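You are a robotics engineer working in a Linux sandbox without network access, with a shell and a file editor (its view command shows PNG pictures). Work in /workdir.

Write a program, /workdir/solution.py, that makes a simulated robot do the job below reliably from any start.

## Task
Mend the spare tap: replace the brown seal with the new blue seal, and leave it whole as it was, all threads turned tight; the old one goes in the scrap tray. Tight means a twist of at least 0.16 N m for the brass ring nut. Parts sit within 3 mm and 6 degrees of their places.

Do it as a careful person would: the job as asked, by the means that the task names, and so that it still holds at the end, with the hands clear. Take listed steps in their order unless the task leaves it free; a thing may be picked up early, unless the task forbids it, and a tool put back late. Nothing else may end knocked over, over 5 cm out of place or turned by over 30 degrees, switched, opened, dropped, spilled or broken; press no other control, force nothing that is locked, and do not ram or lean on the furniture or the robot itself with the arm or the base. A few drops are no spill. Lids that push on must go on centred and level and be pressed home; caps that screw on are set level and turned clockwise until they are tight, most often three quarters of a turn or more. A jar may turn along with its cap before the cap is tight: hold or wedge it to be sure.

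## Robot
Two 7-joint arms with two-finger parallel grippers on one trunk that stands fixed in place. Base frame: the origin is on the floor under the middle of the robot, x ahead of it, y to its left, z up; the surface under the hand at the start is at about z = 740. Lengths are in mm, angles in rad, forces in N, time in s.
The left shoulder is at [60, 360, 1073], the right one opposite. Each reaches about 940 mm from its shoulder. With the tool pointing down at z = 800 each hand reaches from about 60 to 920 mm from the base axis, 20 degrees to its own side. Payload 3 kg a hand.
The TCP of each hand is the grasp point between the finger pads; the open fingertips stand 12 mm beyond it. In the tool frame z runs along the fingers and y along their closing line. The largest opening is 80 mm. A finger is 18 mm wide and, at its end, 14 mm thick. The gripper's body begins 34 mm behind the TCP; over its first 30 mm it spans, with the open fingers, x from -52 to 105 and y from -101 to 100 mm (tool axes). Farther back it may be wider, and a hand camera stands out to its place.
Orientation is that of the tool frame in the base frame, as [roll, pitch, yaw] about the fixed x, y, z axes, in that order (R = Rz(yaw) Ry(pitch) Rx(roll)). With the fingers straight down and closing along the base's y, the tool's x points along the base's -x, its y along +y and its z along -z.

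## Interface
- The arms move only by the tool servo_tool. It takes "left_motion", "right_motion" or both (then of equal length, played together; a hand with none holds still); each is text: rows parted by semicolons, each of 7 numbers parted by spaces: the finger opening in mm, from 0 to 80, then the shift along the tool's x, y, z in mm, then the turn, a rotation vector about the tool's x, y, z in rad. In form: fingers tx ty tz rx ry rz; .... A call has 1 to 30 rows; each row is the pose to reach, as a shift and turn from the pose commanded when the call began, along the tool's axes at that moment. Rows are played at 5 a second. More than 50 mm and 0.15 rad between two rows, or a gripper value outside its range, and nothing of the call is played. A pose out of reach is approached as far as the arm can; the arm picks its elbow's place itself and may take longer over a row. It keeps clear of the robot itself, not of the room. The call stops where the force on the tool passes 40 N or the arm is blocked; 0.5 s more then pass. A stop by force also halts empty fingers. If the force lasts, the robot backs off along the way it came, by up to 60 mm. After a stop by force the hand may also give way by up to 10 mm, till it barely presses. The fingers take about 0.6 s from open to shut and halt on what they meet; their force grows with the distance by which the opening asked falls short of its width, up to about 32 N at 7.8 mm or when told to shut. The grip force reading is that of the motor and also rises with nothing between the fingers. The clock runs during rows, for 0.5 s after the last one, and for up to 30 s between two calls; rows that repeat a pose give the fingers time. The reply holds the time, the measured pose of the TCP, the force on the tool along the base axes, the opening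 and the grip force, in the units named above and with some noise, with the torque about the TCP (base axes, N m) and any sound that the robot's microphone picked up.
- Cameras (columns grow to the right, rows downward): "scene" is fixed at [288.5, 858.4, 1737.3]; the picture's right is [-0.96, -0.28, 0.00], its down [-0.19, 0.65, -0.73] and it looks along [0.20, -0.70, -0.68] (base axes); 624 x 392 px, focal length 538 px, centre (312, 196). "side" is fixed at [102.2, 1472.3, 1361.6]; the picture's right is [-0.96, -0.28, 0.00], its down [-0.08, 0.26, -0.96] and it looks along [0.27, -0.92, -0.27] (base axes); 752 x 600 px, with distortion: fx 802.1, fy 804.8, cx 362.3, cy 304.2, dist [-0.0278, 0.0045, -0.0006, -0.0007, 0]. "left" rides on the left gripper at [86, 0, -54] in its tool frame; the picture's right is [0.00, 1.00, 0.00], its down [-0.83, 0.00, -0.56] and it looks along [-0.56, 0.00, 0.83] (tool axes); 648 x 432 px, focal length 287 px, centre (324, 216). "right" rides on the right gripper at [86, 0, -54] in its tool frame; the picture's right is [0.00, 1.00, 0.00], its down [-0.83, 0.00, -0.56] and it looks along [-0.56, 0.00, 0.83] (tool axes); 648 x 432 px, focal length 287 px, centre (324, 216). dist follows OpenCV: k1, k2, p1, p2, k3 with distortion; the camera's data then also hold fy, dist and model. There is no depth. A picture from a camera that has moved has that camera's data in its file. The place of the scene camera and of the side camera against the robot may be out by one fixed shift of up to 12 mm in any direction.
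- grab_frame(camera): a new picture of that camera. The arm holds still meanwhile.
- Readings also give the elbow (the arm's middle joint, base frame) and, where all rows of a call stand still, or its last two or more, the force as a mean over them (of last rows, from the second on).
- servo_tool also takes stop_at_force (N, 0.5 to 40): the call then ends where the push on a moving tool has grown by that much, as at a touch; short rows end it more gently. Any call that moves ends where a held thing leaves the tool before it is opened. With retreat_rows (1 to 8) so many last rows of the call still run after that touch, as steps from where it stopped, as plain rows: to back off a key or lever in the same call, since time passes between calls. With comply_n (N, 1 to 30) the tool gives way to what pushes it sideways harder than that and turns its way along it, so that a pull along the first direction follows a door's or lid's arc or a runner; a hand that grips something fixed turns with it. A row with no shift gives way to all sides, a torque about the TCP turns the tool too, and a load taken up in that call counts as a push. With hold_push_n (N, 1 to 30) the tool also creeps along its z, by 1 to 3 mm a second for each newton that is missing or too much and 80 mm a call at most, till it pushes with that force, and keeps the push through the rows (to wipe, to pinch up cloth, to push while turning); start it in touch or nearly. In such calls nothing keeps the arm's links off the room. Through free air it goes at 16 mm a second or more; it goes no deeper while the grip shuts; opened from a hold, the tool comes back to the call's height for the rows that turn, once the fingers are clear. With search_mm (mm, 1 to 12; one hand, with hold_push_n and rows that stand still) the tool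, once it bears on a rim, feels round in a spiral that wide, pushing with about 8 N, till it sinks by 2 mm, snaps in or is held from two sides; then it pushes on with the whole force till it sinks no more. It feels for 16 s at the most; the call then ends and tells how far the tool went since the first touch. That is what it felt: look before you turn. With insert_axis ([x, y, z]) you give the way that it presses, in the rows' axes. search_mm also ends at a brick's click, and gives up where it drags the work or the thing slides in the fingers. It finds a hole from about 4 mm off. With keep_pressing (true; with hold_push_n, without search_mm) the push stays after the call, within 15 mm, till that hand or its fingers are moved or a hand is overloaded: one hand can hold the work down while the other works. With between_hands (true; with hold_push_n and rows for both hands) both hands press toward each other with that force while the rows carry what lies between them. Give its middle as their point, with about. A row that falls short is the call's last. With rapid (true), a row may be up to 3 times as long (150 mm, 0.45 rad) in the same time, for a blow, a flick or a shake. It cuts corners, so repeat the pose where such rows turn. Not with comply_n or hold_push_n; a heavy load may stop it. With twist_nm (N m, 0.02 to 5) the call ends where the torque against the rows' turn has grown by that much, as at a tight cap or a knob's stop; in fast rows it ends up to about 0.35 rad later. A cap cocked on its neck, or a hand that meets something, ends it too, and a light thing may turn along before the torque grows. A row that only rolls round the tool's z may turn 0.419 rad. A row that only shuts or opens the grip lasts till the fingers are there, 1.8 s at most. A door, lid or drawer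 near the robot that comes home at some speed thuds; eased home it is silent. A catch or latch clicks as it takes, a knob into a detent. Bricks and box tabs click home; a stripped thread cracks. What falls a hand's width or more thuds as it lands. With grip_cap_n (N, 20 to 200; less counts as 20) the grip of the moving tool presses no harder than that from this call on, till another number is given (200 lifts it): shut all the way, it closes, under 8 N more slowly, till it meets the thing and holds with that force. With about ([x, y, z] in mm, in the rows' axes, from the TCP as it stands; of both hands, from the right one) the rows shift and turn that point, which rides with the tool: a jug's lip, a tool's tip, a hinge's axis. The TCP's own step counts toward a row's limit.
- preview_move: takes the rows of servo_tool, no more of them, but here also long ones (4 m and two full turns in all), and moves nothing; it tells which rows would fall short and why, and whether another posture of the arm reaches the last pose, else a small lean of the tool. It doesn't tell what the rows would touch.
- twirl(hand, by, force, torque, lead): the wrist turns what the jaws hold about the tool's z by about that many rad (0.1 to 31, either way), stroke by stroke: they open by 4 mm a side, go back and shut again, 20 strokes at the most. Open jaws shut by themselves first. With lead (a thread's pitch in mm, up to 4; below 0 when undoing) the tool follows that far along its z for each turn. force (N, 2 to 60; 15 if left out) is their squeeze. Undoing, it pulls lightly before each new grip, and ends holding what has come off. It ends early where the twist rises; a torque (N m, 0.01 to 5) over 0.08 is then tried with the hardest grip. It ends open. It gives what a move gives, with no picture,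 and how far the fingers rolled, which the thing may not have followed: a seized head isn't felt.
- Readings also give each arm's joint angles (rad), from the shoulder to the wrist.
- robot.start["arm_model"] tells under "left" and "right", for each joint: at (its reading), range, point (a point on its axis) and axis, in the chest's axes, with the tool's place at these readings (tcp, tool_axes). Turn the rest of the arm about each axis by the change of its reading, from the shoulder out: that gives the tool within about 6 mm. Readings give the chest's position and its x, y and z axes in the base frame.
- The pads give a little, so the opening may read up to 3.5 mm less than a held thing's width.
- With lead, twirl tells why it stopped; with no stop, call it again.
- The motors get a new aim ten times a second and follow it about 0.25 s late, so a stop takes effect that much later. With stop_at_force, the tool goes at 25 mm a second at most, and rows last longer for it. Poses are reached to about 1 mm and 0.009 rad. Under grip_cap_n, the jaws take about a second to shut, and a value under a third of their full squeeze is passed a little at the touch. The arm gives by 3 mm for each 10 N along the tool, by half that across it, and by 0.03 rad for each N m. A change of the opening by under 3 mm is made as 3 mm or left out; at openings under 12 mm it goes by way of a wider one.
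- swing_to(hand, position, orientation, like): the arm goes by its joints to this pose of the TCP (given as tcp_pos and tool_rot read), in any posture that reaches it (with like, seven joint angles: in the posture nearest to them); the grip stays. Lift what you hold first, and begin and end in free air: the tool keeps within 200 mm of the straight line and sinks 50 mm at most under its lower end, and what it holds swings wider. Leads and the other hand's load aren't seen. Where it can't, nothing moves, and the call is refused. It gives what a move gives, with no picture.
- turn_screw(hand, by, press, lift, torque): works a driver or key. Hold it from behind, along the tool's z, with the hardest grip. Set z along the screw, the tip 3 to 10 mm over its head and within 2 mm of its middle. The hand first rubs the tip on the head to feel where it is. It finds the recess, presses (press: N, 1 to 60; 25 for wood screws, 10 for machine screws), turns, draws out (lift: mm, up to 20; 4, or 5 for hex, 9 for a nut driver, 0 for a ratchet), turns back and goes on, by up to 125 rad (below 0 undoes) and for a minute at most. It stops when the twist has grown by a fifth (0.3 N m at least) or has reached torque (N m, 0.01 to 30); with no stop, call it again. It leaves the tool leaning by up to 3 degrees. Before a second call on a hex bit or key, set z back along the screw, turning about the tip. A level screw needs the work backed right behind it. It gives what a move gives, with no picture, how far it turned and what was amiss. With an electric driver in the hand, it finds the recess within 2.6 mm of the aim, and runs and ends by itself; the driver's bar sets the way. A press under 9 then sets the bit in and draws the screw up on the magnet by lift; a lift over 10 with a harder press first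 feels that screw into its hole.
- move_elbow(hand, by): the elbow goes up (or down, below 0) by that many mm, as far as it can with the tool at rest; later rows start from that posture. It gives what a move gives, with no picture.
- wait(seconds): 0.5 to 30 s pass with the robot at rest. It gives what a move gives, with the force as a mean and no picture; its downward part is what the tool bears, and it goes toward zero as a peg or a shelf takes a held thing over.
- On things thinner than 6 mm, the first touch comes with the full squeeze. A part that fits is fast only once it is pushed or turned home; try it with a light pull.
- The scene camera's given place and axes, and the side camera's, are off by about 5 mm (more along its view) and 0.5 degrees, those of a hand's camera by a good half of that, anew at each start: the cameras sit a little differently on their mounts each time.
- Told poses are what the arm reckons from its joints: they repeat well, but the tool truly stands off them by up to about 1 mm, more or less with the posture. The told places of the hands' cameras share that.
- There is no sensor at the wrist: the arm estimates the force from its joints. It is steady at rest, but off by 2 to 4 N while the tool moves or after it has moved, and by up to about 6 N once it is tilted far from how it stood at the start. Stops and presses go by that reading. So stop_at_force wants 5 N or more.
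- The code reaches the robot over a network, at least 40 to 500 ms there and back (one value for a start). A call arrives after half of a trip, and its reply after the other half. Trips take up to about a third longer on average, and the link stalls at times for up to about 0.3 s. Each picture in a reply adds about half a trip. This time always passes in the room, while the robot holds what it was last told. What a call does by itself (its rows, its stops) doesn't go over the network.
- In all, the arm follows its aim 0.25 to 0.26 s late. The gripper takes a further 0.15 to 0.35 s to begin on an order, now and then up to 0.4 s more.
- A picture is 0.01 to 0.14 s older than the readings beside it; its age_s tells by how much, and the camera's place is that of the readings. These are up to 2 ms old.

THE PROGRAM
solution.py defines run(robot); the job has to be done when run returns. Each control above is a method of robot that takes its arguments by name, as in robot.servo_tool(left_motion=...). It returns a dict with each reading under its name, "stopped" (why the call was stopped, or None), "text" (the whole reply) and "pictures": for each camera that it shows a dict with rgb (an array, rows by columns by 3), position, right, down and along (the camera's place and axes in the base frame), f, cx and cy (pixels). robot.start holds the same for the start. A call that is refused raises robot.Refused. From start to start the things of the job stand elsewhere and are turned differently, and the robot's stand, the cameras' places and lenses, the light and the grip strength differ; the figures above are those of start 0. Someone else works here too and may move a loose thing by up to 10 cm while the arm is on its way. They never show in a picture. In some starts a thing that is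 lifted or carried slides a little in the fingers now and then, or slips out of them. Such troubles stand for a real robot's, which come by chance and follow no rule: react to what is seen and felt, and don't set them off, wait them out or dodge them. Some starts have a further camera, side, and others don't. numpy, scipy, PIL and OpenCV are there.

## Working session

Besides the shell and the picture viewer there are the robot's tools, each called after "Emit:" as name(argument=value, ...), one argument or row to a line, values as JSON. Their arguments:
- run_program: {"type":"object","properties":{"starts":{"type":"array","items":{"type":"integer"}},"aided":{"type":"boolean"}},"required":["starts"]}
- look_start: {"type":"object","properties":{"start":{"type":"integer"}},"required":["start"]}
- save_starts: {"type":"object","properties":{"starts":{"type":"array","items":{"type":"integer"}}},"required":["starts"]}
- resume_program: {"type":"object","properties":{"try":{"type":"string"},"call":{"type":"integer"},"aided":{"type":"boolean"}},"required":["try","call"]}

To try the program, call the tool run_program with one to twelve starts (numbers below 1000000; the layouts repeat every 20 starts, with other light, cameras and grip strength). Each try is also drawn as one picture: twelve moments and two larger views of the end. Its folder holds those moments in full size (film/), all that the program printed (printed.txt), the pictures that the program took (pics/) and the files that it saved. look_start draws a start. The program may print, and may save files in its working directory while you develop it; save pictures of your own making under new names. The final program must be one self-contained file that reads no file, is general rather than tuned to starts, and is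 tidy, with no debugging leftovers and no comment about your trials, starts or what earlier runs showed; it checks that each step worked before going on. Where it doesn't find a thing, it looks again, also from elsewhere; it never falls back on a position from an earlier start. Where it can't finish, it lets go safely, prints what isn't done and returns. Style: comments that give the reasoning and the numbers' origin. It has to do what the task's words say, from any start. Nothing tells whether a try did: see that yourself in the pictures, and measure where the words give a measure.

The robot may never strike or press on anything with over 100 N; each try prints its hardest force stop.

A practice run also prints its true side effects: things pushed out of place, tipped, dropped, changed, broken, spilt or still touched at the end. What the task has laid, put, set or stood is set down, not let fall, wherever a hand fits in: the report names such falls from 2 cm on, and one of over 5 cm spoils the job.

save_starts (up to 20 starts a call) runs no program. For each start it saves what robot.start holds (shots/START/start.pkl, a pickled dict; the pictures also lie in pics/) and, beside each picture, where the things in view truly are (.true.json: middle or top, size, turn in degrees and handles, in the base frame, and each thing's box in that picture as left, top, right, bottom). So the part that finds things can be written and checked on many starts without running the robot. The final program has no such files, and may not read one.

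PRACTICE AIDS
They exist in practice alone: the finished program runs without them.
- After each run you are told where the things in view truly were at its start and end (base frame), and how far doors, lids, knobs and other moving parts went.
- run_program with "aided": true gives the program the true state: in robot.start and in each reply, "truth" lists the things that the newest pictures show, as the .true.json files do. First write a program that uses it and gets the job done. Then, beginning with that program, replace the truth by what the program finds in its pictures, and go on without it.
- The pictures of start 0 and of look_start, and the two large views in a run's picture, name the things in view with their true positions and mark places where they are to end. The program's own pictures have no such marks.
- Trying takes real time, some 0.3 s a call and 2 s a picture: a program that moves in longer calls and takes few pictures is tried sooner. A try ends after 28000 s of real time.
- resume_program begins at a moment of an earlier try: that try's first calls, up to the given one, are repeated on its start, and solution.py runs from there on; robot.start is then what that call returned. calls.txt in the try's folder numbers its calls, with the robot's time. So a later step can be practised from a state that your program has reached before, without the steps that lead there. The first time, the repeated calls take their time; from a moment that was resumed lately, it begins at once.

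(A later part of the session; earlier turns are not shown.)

```bash
cd /workdir && cat src/a_head.py src/d_hand.py
```

```text
"""Mend the spare tap: strip it down, swap the brown seal for the blue one, and rebuild it.

From the bottom up the tap is: flange, seal, spout sleeve, slip ring, ring nut, dome and handle.
All of them are threaded on a brass post, which ends in a thin stem. The right hand does the work;
the left one takes the old seal to the tray, which lies on its side. Things are found with the
hand cameras, and each step is checked by sight, touch, grip width or sound before the next.

Lengths are in mm, forces in N and angles in degrees, unless a name says otherwise.
"""
from collections import namedtuple
from functools import partial

import cv2
import numpy as np
from scipy import ndimage
from scipy.optimize import least_squares
from scipy.spatial import KDTree
from scipy.spatial.transform import Rotation

UP = np.array([0.0, 0.0, 1.0])
FLAT = np.array([1.0, 1.0, 0.0])


def unit(vector):
    return vector / np.linalg.norm(vector)


def level(heading):
    """A level frame whose x points along a heading."""
    return Rotation.from_euler('z', heading, degrees=True).as_matrix()


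def leaning(heading, angle):
    """The same frame with its x dipped by an angle."""
    return Rotation.from_euler('ZY', [heading, angle], degrees=True).as_matrix()


def toward(heading):
    return level(heading)[:, 0]


def heading_of(vector):
    return np.degrees(np.arctan2(vector[1], vector[0]))


def nearest_turn(angle, near, period=360):
    """The angle, give or take whole periods, that lies nearest to another."""
    return near + (angle - near + period / 2) % period - period / 2


def apart(one, other):
    """Distance as seen from above."""
    return np.linalg.norm((one - other) * FLAT, axis=-1)


def at_height(point, z):
    return point * FLAT + z * UP


class Pose(namedtuple('Pose', 'base frame score', defaults=(np.eye(3), 0.0))):
    """The middle of a part's underside, its frame (x along its lever or tube, z along its
    axis), and how well a picture bore that out."""

    @property
    def axis(self):
        return self.frame[:, 2]

    @property
    def heading(self):
        return heading_of(self.frame[:, 0])

    @property
    def lean(self):
        return np.degrees(np.arccos(np.clip(self.axis[2], -1, 1)))

    def at(self, x, y, z):
        """A point that is given in the part's frame."""
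        return self.base + self.frame @ [x, y, z]

    def turned(self, point, turn):
        """Turned about a point by a rotation vector in degrees."""
        matrix = Rotation.from_rotvec(turn, degrees=True).as_matrix()
        return Pose(point + matrix @ (self.base - point), matrix @ self.frame)


class Trouble(Exception):
    """A step did not work; it may be tried again."""


class Slip(Trouble):
    """A part has left the fingers at this pose."""

    def __init__(self, part, pose):
        super().__init__(f'the {part.name} slipped out of the fingers')
        self.part, self.pose = part, pose


# --------------------------------------------------------------------------
# The tap and its bench. These are the parts' own sizes, as the hand cameras
# and the grip measure them; where the things stand is found by looking.
# --------------------------------------------------------------------------

TABLE = 740.0               # given by the task
BLOCK_TOP = TABLE + 35      # the tap's wooden block, 145 along the lever and 100 across
POST_TOP, POST_RADIUS = TABLE + 115, 20
STEM_TOP = TABLE + 143      # the stem is 8 thick
PEG_PLATE = TABLE + 12      # the spout's parking peg is as thick as the post ...
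PEG_TOP = TABLE + 46        # ... and stands on a plate of 110 by 80
RAILS = TABLE + 12          # the rest that the new seal comes on
TRAY_FLOOR, TRAY_RIM, TRAY_SIZE = TABLE + 4, TABLE + 22, (100, 130)
CLEAR = TABLE + 205         # at this height of the TCP any held part passes over the stem
HIGH = CLEAR + 60           # for swings by the joints, which may sag by 50
PITCH, THREAD_TURNS = 1.5, 3    # of the nut's thread

# circles: radius, height over the underside, and the arc that can be seen (0 faces the camera).
# rods: straight edges (radius 0) or tubes, from one point to another in the part's frame.
# mouths: radius and height of openings that are seen only from the top (1) or the underside (-1).
Shape = namedtuple('Shape', 'circles rods mouths', defaults=((), ()))


def on_side(radius, height, rods=(), mouths=()):
    """The looks of a cylinder that lies on its side: two rims and the flanks between them."""
    rims = [(radius, 0, 0, 75), (radius, height, 0, 75)]
    return Shape(rims, [((0, 0, 0), (0, 0, height), radius), *rods], mouths)


# Blue over red is about 0.2 on brass, 0.8 on chrome and white plastic and 2 to 20 on the new seal.
# The limits leave room for a colour cast. The old seal is brown with pale scale, and the spout's
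# narrow rim mirrors the post, so those two may show any colour but blue.
BRASS, GREY, BLUE, MIXED = (0, 0.62), (0.47, 1.6), (1.6, np.inf), (0, 1.3)

# seat: height of the underside on the finished tap; slack: how far above that it may come to
# rest before it is pushed or turned home; hold: height of the TCP over the underside; width: what
# the grip reads; face: radius and height of a circle on its top that shows its colour; shape,
# below, beside: its looks upright, upside down and on its side (a ring needs only the first).
Part = namedtuple('Part', 'name seat slack hold width colour face shape below beside',
                  defaults=(None, None))

LEVER = [((30, side, 24.2), (85, side, 33.6), 0) for side in (-8, 8)]
LEVER_EDGE = [((24, 7, 20.5), (56, 7, 26), 2.7), ((58, 7, 26.3), (90, 7, 31.8), 2.7)]
TUBE = [((35, 0, 30.3), (140, 0, 68), 9.5)]

HANDLE = Part(
    'handle', TABLE + 129, 4, 19, 37.5, GREY, (11, 28),
    Shape([(5.75, 28, 0, 180), (16, 28, 0, 180), (19, 24.75, 30, 180)], LEVER),
    Shape([(19, 0, 0, 180), (4.8, 0, 0, 180)], LEVER), on_side(19, 26, LEVER_EDGE))
DOME = Part(
    'dome', TABLE + 104, 3.5, 16, 56.2, GREY, (16, 24),
    Shape([(26, 21.5, 0, 180), (7.5, 24.4, 0, 180), (28.5, 0, 0, 60)]),
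    Shape([(28.5, 0, 0, 180), (26, 0, 0, 180), (7.5, 21, 60, 180)]),
    on_side(28, 22, mouths=[(7.5, 24.4, 1), (26, 0, -1)]))
NUT = Part(
    'ring nut', TABLE + 104, 7.5, 16, 48.8, BRASS, (17, 17),
    Shape([(24.5, 17.2, 0, 180), (9, 16.6, 0, 180), (24.8, 0, 0, 60)]),
    Shape([(24.8, 0, 0, 180), (20.5, 0, 0, 180), (9, 12, 0, 180)]),
    on_side(24.8, 17, mouths=[(9, 17, 1), (20.5, 0, -1)]))
SPOUT = Part(
    'spout', TABLE + 59, 2.5, 40, 18.7, MIXED, (23.5, 37),
    Shape([(25.5, 35.5, 0, 180), (21.7, 36, 0, 180), (20.7, 35, 0, 180)], TUBE),
    Shape([(25.5, 0, 0, 180), (21, 0, 0, 180)], TUBE), on_side(25.5, 37, TUBE * 2))
SLIP_RING = Part('slip ring', TABLE + 96, 6, 14, 49.5, GREY, (23, 8), Shape(
    [(25, 8, 0, 180), (21, 8, 0, 180), (25.5, 0.5, 0, 60), (21, 0.5, 130, 180)]))
NEW_SEAL = Part('blue seal', TABLE + 51, 2, 14, 49.5, BLUE, (23.3, 8), SLIP_RING.shape)
# The old seal's top hardly stands out from the wood, so it is known by its dark flanks.
OLD_SEAL = NEW_SEAL._replace(name='brown seal', colour=MIXED, shape=Shape(
    [(25.3, 8, 0, 100), (21, 8, 80, 180), (25.3, 2.5, 0, 60), (21, 2.5, 120, 180)]))
SEALS = (OLD_SEAL, NEW_SEAL)
SQUASHED = 22.7             # what the grip reads on a seal with nothing inside it
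LEVER_WIDTH = 15            # and on the handle's lever
TUBE_GRIP = 62              # the spout is held this far out, where its tube clears the block

ASKEW, TOPPLED = 12, 35     # leans beyond which a part is not lying flat, or not standing at all

PLATE = [(-35, -39.5, 12), (75, -39.5, 12), (75, 39.5, 12), (-35, 39.5, 12)]
PEG = Shape([(17.1, 46, 0, 180)], [(PLATE[k - 1], PLATE[k], 0) for k in range(4)])

# What the hand camera sees down the held sleeve: the far side of its lower rim, which shows its
# tilt (counted twice, being short), and the top of the peg or the post, measured from the table.
HELD_SPOUT = SPOUT.shape._replace(circles=SPOUT.shape.circles + [(20.7, 1, 120, 180)] * 2)
PEG_END = Shape([(17.1, 46, 60, 180)])
POST_END = Shape([(14, 116, 60, 180), (19.5, 115.5, 90, 180)])




# --------------------------------------------------------------------------
# Motion: absolute moves on top of servo_tool's relative rows.
# --------------------------------------------------------------------------

FINGERS_DOWN = np.diag([-1.0, 1.0, -1.0])
CAMERA = np.array([86.2, 0.0, -54.0])           # in the tool frame, from the task
CAMERA_LOOKS = np.array([-0.562, 0.0, 0.827])
AT_TCP = np.zeros(3)
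MID_YAW = 72                                    # the right wrist turns from about -110 to 255
LOST_TOUCH = 'left the tool'                    # in the reason why a call stopped
REACH = 780                                     # from above the shoulder, with the fingers down
EASY_YAWS = -95, 150                            # from the arm's heading; more swings the elbow out


def attitude(yaw, roll, tilt):
    """Tool axes. The fingers close along the heading yaw + 90 and the camera stands toward
    yaw + 180; a positive tilt raises the camera and points the fingers that way."""
    return Rotation.from_euler('ZXY', [yaw, roll, tilt], degrees=True).as_matrix() @ FINGERS_DOWN


class Hand:
    """One arm. aim and angles (yaw, roll, tilt) track the pose that it was last told."""

    def __init__(self, robot, side):
        self.robot, self.side, self.reply = robot, side, robot.start
        self.shoulder = np.array([60.0, 360.0 if side == 'left' else -360.0, 0.0])
        self.opening = min(self.gap, 80.0)
        self.load = None                # (part, its pose in the tool frame)
        self.widths = ()                # what the grip may read while the part is in it
        self.snaps = 0
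        self.shifts, self.mount = [], np.zeros(6)
        self.angles = np.zeros(3)
        self.adopt()

    def reading(self, name):
        return np.array(self.reply[f'{self.side}_{name}'], float)

    @property
    def at(self):
        return self.reading('tcp_pos')

    @property
    def axes(self):
        return Rotation.from_euler('xyz', self.reading('tool_rot')).as_matrix()

    @property
    def gap(self):
        return float(self.reading('finger_gap'))

    @property
    def shift(self):
        return np.median(self.shifts, axis=0)

    @property
    def held(self):
        """Where the part in the fingers is now."""
        pose = self.load[1]
        return Pose(self.at + self.axes @ pose.base, self.axes @ pose.frame, pose.score)

    def azimuth(self, point):
        return heading_of(point - self.shoulder)

    def easy_yaws(self, point, yaws):
        """Those of these yaws that the wrist takes at a point without the elbow's help."""
        low, high = self.azimuth(point) + np.array(EASY_YAWS)
        yaws = [nearest_turn(yaw, (low + high) / 2) for yaw in yaws]
        return [yaw for yaw in yaws if low <= yaw <= high]

    def within(self, point, reach):
        """The point, drawn in toward the shoulder as far as needed."""
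        way = (point - self.shoulder) * FLAT
        return point - way * max(0, 1 - reach / np.linalg.norm(way))

    def hold(self, part, pose):
        """Note a part's pose in the fingers; they centre it along their closing line."""
        base = self.axes.T @ (pose.base - self.at)
        if part is not SPOUT:
            base[1] = 0
        self.load = part, Pose(base, self.axes.T @ pose.frame, pose.score)
        self.widths = (part.width, SQUASHED) if part in SEALS else (self.gap,)

    def centred(self, point):
        """A point, shifted level onto the middle between the fingers."""
        closing = self.axes[:, 1] * FLAT
        return point + closing * ((self.at - point) @ closing)

    def measured_angles(self):
        """The yaw is counted on past half a turn, so that the wrist never winds up."""
        angles = Rotation.from_matrix(self.axes @ FINGERS_DOWN).as_euler('ZXY', degrees=True)
        angles[0] = nearest_turn(angles[0], self.angles[0])
        return angles

    def adopt(self):
        """After a stop, or a call that moves by itself, the arm is told to stay where it is."""
        self.aim, self.angles = self.at, self.measured_angles()

    def call(self, tool, **arguments):
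        """Call the robot, listen, and notice a lost load; tells why it stopped, or ''."""
        try:
            self.reply = getattr(self.robot, tool)(**arguments)
        except self.robot.Refused as refusal:
            raise Trouble(f'the robot refused a move ({refusal})') from refusal
        self.snaps += any('snap' in line for line in self.reply['text'].splitlines()
                          if line.startswith('heard'))
        stopped = self.reply['stopped'] or ''
        if LOST_TOUCH in stopped:
            self.adopt()
        if self.load and (LOST_TOUCH in stopped or self.gap < 10):
            # A seal also loses touch for a moment as it squashes. Shutting anew tells which it was.
            load, self.load = self.load, None
            self.fingers(0)
            self.load = load
            if not any(abs(self.gap - width) < 3 for width in self.widths):
                slip, self.load = Slip(load[0], self.held), None
                raise slip
        return stopped

    def play(self, rows, **options):
        text = '; '.join(' '.join(f'{value:.4f}' for value in (self.opening, *row)) for row in rows)
        return self.call('servo_tool', **{f'{self.side}_motion': text}, **options)

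    def go(self, target=None, yaw=None, roll=None, tilt=None, point=AT_TCP, step=35, turn=7.5,
           rest=0, **options):
        """Take a point of the tool straight to a target; False if the move was stopped.

        step and turn are per row, within the limits of 50 mm and 0.15 rad. A call has at most
        22 rows of motion, which keeps its rotation vectors under half a turn.
        """
        def aimed():
            return self.aim + attitude(*self.angles) @ point

        target = aimed() if target is None else target
        goal = np.array([old if new is None else new
                         for old, new in zip(self.angles, (yaw, roll, tilt))])
        while True:
            axes, way, swing = attitude(*self.angles), target - aimed(), goal - self.angles
            count = int(np.ceil(max(np.linalg.norm(way) / step, np.linalg.norm(swing) / turn, 1)))
            shares = np.arange(1, min(count, 22) + 1) / count
            angles = [self.angles + swing * share for share in shares]
            places = [aimed() + way * share - attitude(*each) @ point
                      for share, each in zip(shares, angles)]
            rows = [[*axes.T @ (place - self.aim),
                     *Rotation.from_matrix(axes.T @ attitude(*each)).as_rotvec()]
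                    for place, each in zip(places, angles)]
            stopped = self.play(rows + rows[-1:] * rest, **options)
            if LOST_TOUCH in stopped:
                continue
            if stopped:
                if 'stop_at_force' in options and np.linalg.norm(swing) < 1 < np.linalg.norm(way):
                    self.aim = self.aim + unit(way) * ((self.at - self.aim) @ unit(way))
                else:
                    self.adopt()
                return False
            self.aim, self.angles = places[-1], angles[-1]
            if count <= 22:
                return True

    def travel(self, target=None, yaw=None, roll=None, tilt=None, **options):
        """A move through free air, which has to arrive."""
        if not self.go(target, yaw, roll, tilt, **options):
            raise Trouble(f'the {self.side} hand met something on its way')
        miss, askew = self.at - self.aim, self.measured_angles() - self.angles
        if np.linalg.norm(miss) > 8 or np.abs(askew).max() > 4:
            self.adopt()
            raise Trouble(f'the {self.side} hand cannot reach its goal')
        # The arm scatters by about 0.7 mm and 0.3 degrees; the rest is drift in the tracking.
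        self.aim = self.aim + miss * max(0, 1 - 0.7 / (np.linalg.norm(miss) + 1e-6))
        self.angles = self.angles + askew - np.clip(askew, -0.3, 0.3)

    def swing(self, target, yaw, tilt, point=AT_TCP):
        """Travel high up by the joints, into the posture nearest to that of the start.

        Rows let the elbow creep sideways with each turn of the hand, until goals are out of reach.
        """
        self.rise(HIGH)
        axes = attitude(yaw, 0, tilt)
        self.call('swing_to', hand=self.side, position=(target - axes @ point).tolist(),
                  orientation=Rotation.from_matrix(axes).as_euler('xyz').tolist(),
                  like=list(self.robot.start[f'{self.side}_joint angles']))
        self.angles[0] = yaw
        self.adopt()
        self.travel(target, yaw, 0, tilt, point=point)

    def orbit(self, axis, yaw):
        """Turn to a yaw about an upright axis that runs through this point."""
        centre = at_height(axis, self.aim[2])
        self.travel(centre, yaw, point=attitude(*self.angles).T @ (centre - self.aim))

    def rise(self, z):
        if self.aim[2] < z:
            self.go(at_height(self.aim, z), step=20)

    def feel(self, z, enough=None, force=6, step=3):
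        """Go up or down toward z until a touch, and tell the height reached.

        The force estimate jumps by a few N in motion, so a touch short of `enough` only
        counts once it has been felt twice in the same place.
        """
        enough, way = z if enough is None else enough, np.sign(z - self.aim[2])
        for _ in range(6):
            before = self.at[2]
            if (self.go(at_height(self.aim, z), step=step, stop_at_force=force)
                    or way * (self.at[2] - enough) >= 0 or abs(self.at[2] - before) < 1.5):
                break
        return self.at[2]

    def search(self, push):
        """Let the arm feel round for the hole that the held part has just missed."""
        self.play([np.zeros(6)] * 5, hold_push_n=push, search_mm=4,
                  insert_axis=(self.axes.T @ -UP).tolist())
        self.adopt()

    def fingers(self, opening):
        """Open (letting go) or shut the fingers, and tell the gap."""
        self.opening = opening
        if opening:
            self.load = None
        self.go(rest=2)
        return self.gap

    def view(self):
        """A picture. The told camera place and the TCP readings differ by a fixed shift."""
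        picture = self.robot.grab_frame(camera=self.side)['pictures'][self.side]
        self.shifts.append(np.array(picture['position']) - self.at - self.axes @ CAMERA)
        return View(picture, self.shift, self.mount)

    def look_at(self, target, distance, yaw, tilt=0):
        self.travel(target, yaw, 0, tilt, point=CAMERA + distance * CAMERA_LOOKS, turn=6, step=25)
        return self.view()

    def look_down(self, place, yaw):
        """A wide view from 250 over the table, as near to a place as is easy to reach."""
        self.rise(CLEAR)
        self.travel(at_height(self.within(place, REACH - 80), TABLE + 250), yaw, 0, 22)
        return self.view()

    def look_round(self, target, turn=0):
        """Two slanting views from either side of the arm, with the fingers above the stem."""
        self.rise(CLEAR)
        height, views = max(target[2] + 150, STEM_TOP + 95) - target[2], []
        for side in (turn - 55, turn + 55):
            eye = target + height * (UP - 0.6 * toward(self.azimuth(target) + side))
            eye = self.within(eye, REACH - 110)
            slant = np.degrees(np.arcsin(-CAMERA_LOOKS[0]) - np.arctan2(apart(eye, target), height))
            self.travel(eye, heading_of(target - eye), 0, slant, point=CAMERA, turn=6, step=25)
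            views.append(self.view())
        return views

    def check_load(self):
        """See whether the held part has slid: a few mm, or a few degrees about the pads."""
        part = self.load[0]
        if self.gap < part.width - 5:           # a squashed seal is no circle
            return
        view, belief, along = self.view(), self.held, level(self.angles[0])
        if part is SPOUT:
            # It turns in the pads at a light touch, but it fills the picture.
            seen = fit([view], HELD_SPOUT, belief, (4, 1.5, 6, 2, 8, 0), along)
            if seen.score < SEEN:
                seen = best(fit([view], HELD_SPOUT, belief.turned(self.at, angle * along[:, 1]),
                                (4, 1.5, 6, 2, 8, 0), along) for angle in (-8, 8, 16, 24, 32))
            self.hold(part, seen or belief)
        else:
            spread = (4, 1.5, 6, 2, 8, 8 if part.shape.rods else 0)
            self.hold(part, confirm(view, part.shape, belief, spread, along))

    def carry(self, target, heading=None, **options):
        """Take the held part's underside to a target, upright."""
        self.travel(target, *self.righting(heading), point=self.load[1].base, **options)

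    def lower(self, z, enough=None, force=6):
        """Feel the held part's underside down toward z, and tell the height that it reached."""
        depth = self.at[2] - self.held.base[2]
        return self.feel(z + depth, (z if enough is None else enough) + depth, force) - depth

    def righting(self, heading=None):
        """The yaw, roll and tilt that set the held part upright, and toward a heading if given."""
        pose = self.load[1]
        x, y, z = FINGERS_DOWN @ pose.axis
        roll, tilt = np.degrees([np.arctan2(y, np.hypot(x, z)), np.arctan2(-x, z)])
        if heading is None:
            return self.angles[0], roll, tilt
        yaw = heading - heading_of(attitude(0, roll, tilt) @ pose.frame[:, 0])
        return nearest_turn(yaw, MID_YAW), roll, tilt
```

```bash
cd /workdir && sed -n 1,420p src/e_job.py
```

```text
# --------------------------------------------------------------------------
# The job.
# --------------------------------------------------------------------------

ATTEMPTS = 10
LEFT_REST = np.array([430.0, 520.0, 1080.0])
LOOKOUTS = [(620, -130), (620, 60), (600, -330), (450, -100)]    # at 1100, they cover the bench
# Parts are laid out in rows before the tap and to its right, far end first: the handle comes off
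# first, and its lever needs the room. 75 between them lets the open fingers in.
PARKING = [(x, y) for x in (-150, -240) for y in (-320, -245, -170, -95)]
HANDOVER = [(-250, y) for y in (60, -10, 130, 200)]
CLEARING = [(-300, y) for y in range(-160, 140, 40)]    # to set a toppled part upright
ELBOW_ROOM = 390            # nearer to the shoulder, the arm folds too far to lean the hand over
OVERVIEWS = [(-190, -280), (-190, 60)]      # from 430 over these, the camera sees the whole bench
PARKING_YAW = 90
PEG_HEADING = 200           # on the peg the spout points away from the tap and the leaflet
SEAL_TILT = 60              # leaning so, the hand passes the stem and reaches the foot of the post
SEAL_YAW = -90              # the right hand then leans toward its own side
ANY_YAW = range(0, 360, 15)


def rim_grip(part, pose):
    """Where to take a part by its round body, and the yaws from which the work can go on.

    The fingers close along a level diameter, with the camera on the side that the top leans to.
    They take a toppled handle by the rim of its underside, clear of the lever.
    """
    if part is HANDLE and pose.lean < TOPPLED:
        return pose.at(0, 0, part.hold), [pose.heading + 180]
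    if pose.lean < ASKEW:
        return pose.at(0, 0, part.hold), ANY_YAW
    grip = pose.at(0, 0, -1 if part.shape.rods else part.face[1] / 2)
    if pose.lean < 180 - ASKEW:
        return grip, [heading_of(pose.axis) + 180]
    return grip, [pose.heading + 90, pose.heading - 90] if part.shape.rods else ANY_YAW


def carrying_grip(part, pose):
    """The same for lifting a part; the spout is taken by its tube, which is nearer its weight."""
    if part is not SPOUT:
        return rim_grip(part, pose)
    start, end, _ = TUBE[0]
    return pose.at(TUBE_GRIP, 0, part.hold), [heading_of(pose.at(*end) - pose.at(*start))]


def next_yaw(part, pose):
    """The yaw for a part's next grip in the clearing, and how far that is from the best one.

    To turn a part up, the hand has room and reach on the diagonal. The spout's tube then points
    toward the robot, away from the parked parts.
    """
    yaws, wanted = carrying_grip(part, pose)[1], PARKING_YAW
    if pose.lean > TOPPLED:
        yaws, wanted = [yaws[0] + 180] if part is SPOUT else yaws, -45
    miss = min((nearest_turn(yaw - wanted, 0) for yaw in yaws), key=abs)
    return wanted + miss, abs(miss)


def hand_underside(width):
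    """Points on the open hand in the tool frame, from the task's figures and the pictures."""
    # Fingertips, knuckles, palm, the box behind it, the camera: x from and to, half of y, and z.
    faces = [(-9, 9, width / 2 + 24, 12), (-12, 12, width / 2 + 36, -8), (-31, 31, 100, -34),
             (-52, -20, 18, -44), (20, 106, 15, -51)]
    return np.array([(x, y, z) for back, front, side, z in faces
                     for x in np.linspace(back, front, 6) for y in np.linspace(-side, side, 15)])


def both_ways(yaws):
    return [yaw + turn for turn in (0, 180) for yaw in yaws]


def stands(part, pose):
    """Whether a part can be taken as for mounting it. The spout always tips onto its nozzle."""
    if part is SPOUT:
        return pose.lean < TOPPLED and abs(np.degrees(pose.frame[2, 1])) < ASKEW
    return pose.lean < ASKEW / 2


class Job:
    def __init__(self, robot):
        self.left, self.right = Hand(robot, 'left'), Hand(robot, 'right')
        self.tap = self.peg = None          # the post's axis at z = 0; the pose of the peg's plate
        self.home = {}                      # by name: each part's pose on the finished tap
        self.where = {}                     # by name: where each part is, or was last
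        self.lost = {NEW_SEAL.name}         # the parts that have to be looked for
        self.spots = []                     # free places on the table
        self.clearing = self.tray = None
        self.overviews = []                 # of the bench as it was, to tell where a part fell
        self.setbacks = 0                   # in this step; each changes how to look and grip

    # ---- Looking round ----

    def survey(self):
        """Find the tap, calibrate the right camera on its handle, and find room for the parts."""
        self.left.travel(LEFT_REST, 0, 0, 20)
        hand = self.right
        hand.opening = 70
        for place in LOOKOUTS:
            hand.rise(CLEAR)
            hand.travel(np.array([*place, 1100.0]), 0, 0, 20)
            views = [hand.view()]
            handle = find_handle(views[0], HANDLE.seat)
            if handle:
                break
        else:
            raise Trouble('the tap is not to be seen')
        dot = handle.base + HANDLE.face[1] * UP
        views += [hand.look_at(dot, *side) for side in ((200, 0), (150, 0), (150, 180))]
        self.tap, hand.mount = calibrate(views, hand.shift, dot)
        lever = with_heading(views, HANDLE, Pose(at_height(self.tap, HANDLE.seat))).heading
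        # Two more views, the last as near as a held part, settle the error along the line of sight.
        for height in (70, 8):
            hand.travel(at_height(self.tap, dot[2] + height), nearest_turn(lever + 180, MID_YAW))
            views.append(hand.view())
        self.tap, hand.mount = calibrate(views, hand.shift, dot)
        for part in (HANDLE, DOME, NUT, SLIP_RING, SPOUT, OLD_SEAL):
            pose = Pose(at_height(self.tap, part.seat))
            self.home[part.name] = with_heading(views[:4], part, pose) if part.shape.rods else pose
        self.where = {**self.home, NEW_SEAL.name: Pose(at_height(self.tap - [150, -50, 0], RAILS))}
        self.home[NEW_SEAL.name] = self.home[OLD_SEAL.name]

        self.overviews = [self.overview(offset) for offset in OVERVIEWS]
        self.clearing = max(self.free_spots(hand, CLEARING)[0],
                            key=lambda spot: min(apart(spot, hand.shoulder), ELBOW_ROOM))
        self.spots, view = self.free_spots(hand, PARKING)
        self.find_peg([*views[:2], view])

    def find_peg(self, views):
        """The peg stands beside the block, in line with it. It is wood on wood, so it is found by
        its plate, and then measured from close by and from three sides."""
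        hand, bench = self.right, self.home[HANDLE.name].frame
        guess = Pose(at_height(self.tap + bench @ [180, 80, 0], TABLE), bench)
        for reach in (50, 150):
            rough = fit(views, PEG, guess, (reach, reach, 0, 0, 0, 8))
            hand.opening = 78
            views = [hand.look_at(at_height(rough.base, PEG_TOP), 190, yaw) for yaw in (0, 90, 180)]
            self.peg = fit(views, PEG, rough, (6, 6, 0, 0, 0, 4))
            if self.peg.score > 0.2:
                return
        raise Trouble('the peg for the spout is not to be seen')

    def on_tap(self, pose):
        return apart(pose.base, self.tap) < 28 and pose.base[2] > BLOCK_TOP + 5

    def on_peg(self, pose):
        return apart(pose.base, self.peg.base) < 12 and pose.base[2] > PEG_PLATE - 5

    def overview(self, offset):
        hand = self.right
        hand.opening = 78
        eye = at_height(hand.within(self.tap + [*offset, 0], REACH - 220), TABLE + 430)
        hand.swing(eye, 0, 26, CAMERA)
        return hand.view()

    def locate(self, part):
        """Where a part is; it is looked for if it has been out of sight or has slipped."""
        if part.name in self.lost:
            self.clear_away(self.left)
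            pose = self.look_on_posts(part)
            if not pose or pose.score < PLAIN:
                pose = best([pose, self.look_on_bench(part)], GLIMPSED)
            if not pose:
                # The overviews leave out the tap, so the next search starts there.
                self.where[part.name] = self.home[part.name]
                raise Trouble(f'the {part.name} is not to be seen')
            self.where[part.name] = pose
            self.lost.discard(part.name)
        return self.where[part.name]

    def look_on_posts(self, part):
        """A part that was last over the tap or the peg may have fallen onto it."""
        self.right.opening = 78
        posts = [(at_height(self.tap, part.seat), STEM_TOP)]
        if part is SPOUT:
            posts.append((at_height(self.peg.base, PEG_PLATE), PEG_TOP))
        poses = []
        for foot, top in posts:
            if apart(foot, self.where[part.name].base) < 80:
                views = self.right.look_round(at_height(foot, top - 30), 30 * (self.setbacks % 3))
                poses.append(find_on_post(views, part, foot, top))
        return best(poses, GLIMPSED)

    def sightings(self, part):
        """Patches on the bench that may be a part, each with the overview that shows it."""
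        for k in np.roll(range(len(OVERVIEWS)), self.setbacks + (part is NEW_SEAL)):
            view = self.overview(OVERVIEWS[k])
            mask = tints(view)[1] if part is NEW_SEAL else new_edges(view, self.overviews[k])
            unknown = mask.astype(np.uint8)
            for *top, radius in self.bodies(part):
                ends = view.project([top, top - 25 * UP]).astype(int)
                thickness = 2 * (radius + 3) * view.focal / (view.eye - top)[2]
                cv2.line(unknown, *ends, 0, int(thickness))
            # The smallest part, a seal, marks about 300 pixels.
            places = [view.on_level(pixel, TABLE + 15) for pixel in patches(unknown, 130)]
            for place in sorted(places, key=partial(apart, self.where[part.name].base))[:3]:
                yield place, view, KDTree(np.argwhere(mask)[:, ::-1])

    def look_on_bench(self, part):
        """Find a part's posture from above a patch, and measure it from two sides."""
        hand, found = self.right, None
        for place, overview, marks in self.sightings(part):
            def allowed(shape, pose):
                points = pose.base + outline(shape, pose, overview.eye)[0]
                return (np.mean(marks.query(overview.project(points))[0] < 4) > 0.6
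                        and min(pose.base[2], *points[:, 2]) > TABLE - 8
                        and apart(np.array(self.bodies(part))[:, :3], pose.base).min() > 15)

            view = hand.look_down(place, hand.azimuth(place) + 80 * (self.setbacks % 2))
            rough = find_from_afar(view, part, place, allowed)
            if rough:
                middle = rough.at(0, 0, part.face[1] / 2)
                views = hand.look_round(middle, 30 * (self.setbacks % 3))
                box = sight_box(view, middle, 10)
                found = best([found, find_lying(views, part, *box, allowed)])
                if found and found.score > PLAIN:
                    break
        if not found:
            return None
        floors = [TABLE, RAILS, BLOCK_TOP]
        if self.tray is not None and apart(found.base, self.tray) < 50:
            floors = [TRAY_FLOOR]
        return settled(found, min(floors, key=lambda z: abs(z - found.base[2])))

    def bodies(self, part):
        """The post, the peg and all other parts as upright discs: x, y, top and radius."""
        discs = [(*at_height(self.tap, z), 29) for z in (STEM_TOP, POST_TOP, POST_TOP - 28)]
        discs.append((*at_height(self.peg.base, PEG_TOP), 20))
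        for other in (HANDLE, DOME, NUT, SLIP_RING, SPOUT, OLD_SEAL):
            pose = self.where[other.name]
            if other is not part and other.name not in self.lost:
                discs.append((*pose.base + other.face[1] * UP, 29))
                for start, end, _ in other.shape.rods:
                    discs += [(*pose.at(*point) + 10 * UP, 12)
                              for point in np.linspace(start, np.multiply(end, [1.3, 1, 1]), 8)]
        return discs

    def obstacles(self, part):
        """What a hand has to miss on its way down: these, the block and the leaflet's easel."""
        bench = Pose(at_height(self.tap, BLOCK_TOP), self.home[HANDLE.name].frame)
        block = [(*bench.at(x, y, 0), 2)
                 for x in np.linspace(-73, 73, 13) for y in np.linspace(-50, 50, 9)]
        # The easel starts 143 behind the tap and slopes back; huge discs stand in for its steps.
        easel = [(*bench.at(0, 143 + 0.65 * rise + 5000, 0)[:2], TABLE + rise + 20, 5000)
                 for rise in range(0, 140, 20)]
        return np.array(block + easel + self.bodies(part))

    def way_in(self, hand, part, grip, yaws, tilts=(0,)):
        """Of these yaws and tilts, the easiest that keep the hand 12 clear of everything on its
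        way down, or else as clear as can be; and that clearance."""
        discs, underside = self.obstacles(part), hand_underside(part.width)
        preferred = PARKING_YAW - 60 * (self.setbacks % 3)

        def room(yaw, tilt):
            points = (grip + underside @ attitude(yaw, 0, tilt).T)[:, None]
            return np.min(apart(points, discs[:, :3]) - discs[:, 3],
                          where=discs[:, 2] > points[..., 2] - 4, initial=12)

        def merit(way):
            yaw, tilt, clearance = way
            return clearance - 0.3 * abs(tilt) - 0.001 * abs(yaw - preferred)

        ways = [(yaw, tilt, room(yaw, tilt))
                for yaw in hand.easy_yaws(grip, yaws) for tilt in tilts]
        return max(ways, key=merit, default=(None, None, -np.inf))

    # ---- Taking and laying down ----

    def clear_away(self, hand):
        """Make room for the other hand."""
        hand.rise(CLEAR)
        if hand is self.left and apart(hand.at, LEFT_REST) > 10:
            hand.travel(LEFT_REST, 0, 0, 20)
        elif hand is self.right:
            hand.travel(at_height(self.tap + [-130, -280, 0], CLEAR + 35), 30, 0, 0)

    def fetch(self, part, hand):
        """Get a part upright into the hand and up to the travelling height, from wherever it is."""
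        for _ in range(ATTEMPTS):
            pose = self.locate(part)
            if part is SPOUT and (self.on_tap(pose) or self.on_peg(pose)):
                return self.lift_spout(pose)
            grip, yaws = carrying_grip(part, pose)
            if self.on_tap(pose):
                self.draw_off(part, pose)
                if pose.lean < ASKEW and part not in SEALS:
                    return None
                self.put_aside(self.right)
            elif apart(grip, hand.shoulder) > REACH:
                self.move_aside(self.left if hand is self.right else self.right, part, pose)
            elif stands(part, pose) and self.way_in(hand, part, grip, yaws)[2] > -3:
                return self.lift_spout(pose) if part is SPOUT else self.pick_up(hand, part, pose)
            elif pose.lean < 70 or not self.ready_to_turn(part, pose):
                self.move_aside(hand, part, pose)
            elif part is SPOUT:
                self.roll_up(pose)
            else:
                self.turn_up(part, pose)
        raise Trouble(f'the {part.name} cannot be set upright')

    def grasp(self, hand, part, pose, z, width=None, leeway=3):
        """Go down to z with open fingers, shut them, and check by their gap what they hold."""
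        self.lost.add(part.name)
        if hand.feel(z, force=8) > z + leeway:
            raise Trouble(f'the fingers met something on their way to the {part.name}')
        opening, gap = hand.opening, hand.fingers(0)
        widths = (part.width, SQUASHED) if part in SEALS else (width or part.width,)
        if min(abs(gap - width) for width in widths) > leeway:
            hand.fingers(opening)
            raise Trouble(f'the fingers closed to {gap:.0f}, which is not the {part.name}')
        hand.hold(part, pose)

    def hover(self, hand, part, grip, yaw, opening):
        """Bring the open hand over a part, with the other hand out of the way."""
        self.clear_away(self.left if hand is self.right else self.right)
        self.lost.add(part.name)
        hand.opening = opening
        hand.rise(CLEAR)
        hand.travel(at_height(grip, CLEAR), yaw, 0, 0)

    def pick_up(self, hand, part, pose):
        """Take a part that lies flat. It may have been moved, so look again just before."""
        grip, yaws = carrying_grip(part, pose)
        self.hover(hand, part, grip, self.way_in(hand, part, grip, yaws)[0], part.width + 20)
        hand.travel(grip + 50 * UP)
        view = hand.view()
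        seen = best([fit([view], part.shape, pose, (14, 14, 0, 0, 0, 10 if part.shape.rods else 0),
                         accept=partial(has_colour, view, part))])
        if not seen:
            raise Trouble(f'the {part.name} is no longer where it was')
        # The left camera is not calibrated, and may be 6 off.
        if apart(seen.base, pose.base) > (1.5 if hand is self.right else 8) or part is HANDLE:
            pose = seen
        grip = pose.at(0, 0, part.hold)
        hand.travel(grip + 24 * UP)
        self.grasp(hand, part, pose, grip[2])
        hand.rise(CLEAR)

    # ---- Parts that have fallen ----

    def ready_to_turn(self, part, pose):
        return apart(pose.base, self.clearing) < 45 and next_yaw(part, pose)[1] < 20

    def move_aside(self, hand, part, pose):
        """Take a part as it lies, and put it down where there is room, facing the right way."""
        grip, yaws = carrying_grip(part, pose)
        # On the block, a part is too near the tap for an upright hand.
        yaw, tilt, _ = self.way_in(hand, part, grip, both_ways(yaws), (0, -25, 45))
        self.hover(hand, part, grip, yaw, part.width + 20)
        hand.travel(tilt=tilt)
        self.grasp(hand, part, pose, max(grip[2], TABLE + (17 if tilt else 14)), leeway=6)
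        self.put_aside(hand)

    def put_aside(self, hand):
        """Lower the held part onto bare table, however it is held, and let it settle."""
        part = hand.load[0]
        hand.rise(CLEAR)
        if hand is self.right and part is not OLD_SEAL:
            def misfit(yaw):
                pose = hand.held.turned(hand.at, (yaw - hand.angles[0]) * UP)
                return next_yaw(part, pose)[1] + 0.03 * abs(yaw)

            spot, yaw = self.clearing, min(range(-110, 250, 5), key=misfit)
        else:
            spot = self.free_spots(hand, HANDOVER)[0][0]
            yaw = hand.azimuth(spot) + 30
        hand.travel(at_height(spot, CLEAR), yaw)
        hand.travel(at_height(spot + hand.at - hand.held.base, TABLE + 90))
        hand.feel(TABLE + 14)
        self.where[part.name] = hand.held
        hand.fingers(78)
        hand.rise(CLEAR)

    def turn_up(self, part, pose):
        """Turn a part a quarter toward upright: take it leaning one way, lay it leaning the other.

        Over a table the hand can lean by 30 toward its camera and by 56 away from it.
        """
        hand, yaw = self.right, next_yaw(part, pose)[0]
        # Taken near the fingertips, so that they do not reach the table before it.
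        grip = rim_grip(part, pose)[0] - 5 * attitude(yaw, 0, -30)[:, 2]
        hand.opening = part.width + 20
        hand.swing(at_height(grip, HIGH), yaw, 0)
        hand.travel(grip + 40 * UP, tilt=-30)
        self.grasp(hand, part, pose, max(grip[2], TABLE + 17), leeway=4)
        hand.rise(TABLE + 65)
        # The last turn may fall short, as the part then rights itself; that lets the hand go lower.
        tilt, lowest = (56, 21) if pose.lean > 135 else (50, 17)
        hand.travel(tilt=tilt, turn=5)
        hand.feel(TABLE + lowest)
        self.where[part.name] = hand.held
        hand.fingers(78)
        hand.go(hand.aim + 45 * toward(yaw) + 5 * UP, step=8)
        hand.rise(CLEAR)

    def roll_up(self, pose):
        """The same for the spout, which is rolled by its tube. Sideways the hand leans by only 55
        in all, so the loosened fingers then nudge the tube over the tipping point."""
        hand, yaw = self.right, next_yaw(SPOUT, pose)[0]
        way = np.copysign(1, pose.axis @ toward(yaw + 90))
        grip = carrying_grip(SPOUT, pose)[0] - 5 * attitude(yaw, -20 * way, 0)[:, 2]
        hand.opening = 36
        hand.swing(at_height(grip, HIGH), yaw, 0)
        hand.travel(grip + 40 * UP, roll=-20 * way)
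        self.grasp(hand, SPOUT, pose, max(grip[2], TABLE + 24), leeway=4)
        hand.rise(TABLE + 60)
        hand.travel(roll=35 * way, turn=5)
        hand.feel(TABLE + 33)
        self.where[SPOUT.name] = hand.held
        hand.fingers(SPOUT.width + 4)
        hand.go(hand.aim - 15 * way * toward(yaw + 90), step=3)
        hand.fingers(45)
        hand.go(hand.aim - 40 * hand.axes[:, 2], step=10)
        hand.travel(at_height(hand.aim, CLEAR), roll=0)

    def tap_yaw(self):
        """With this yaw the fingers close square to the spout, and so stay clear of its tube."""
        return nearest_turn(self.home[SPOUT.name].heading, MID_YAW)
```

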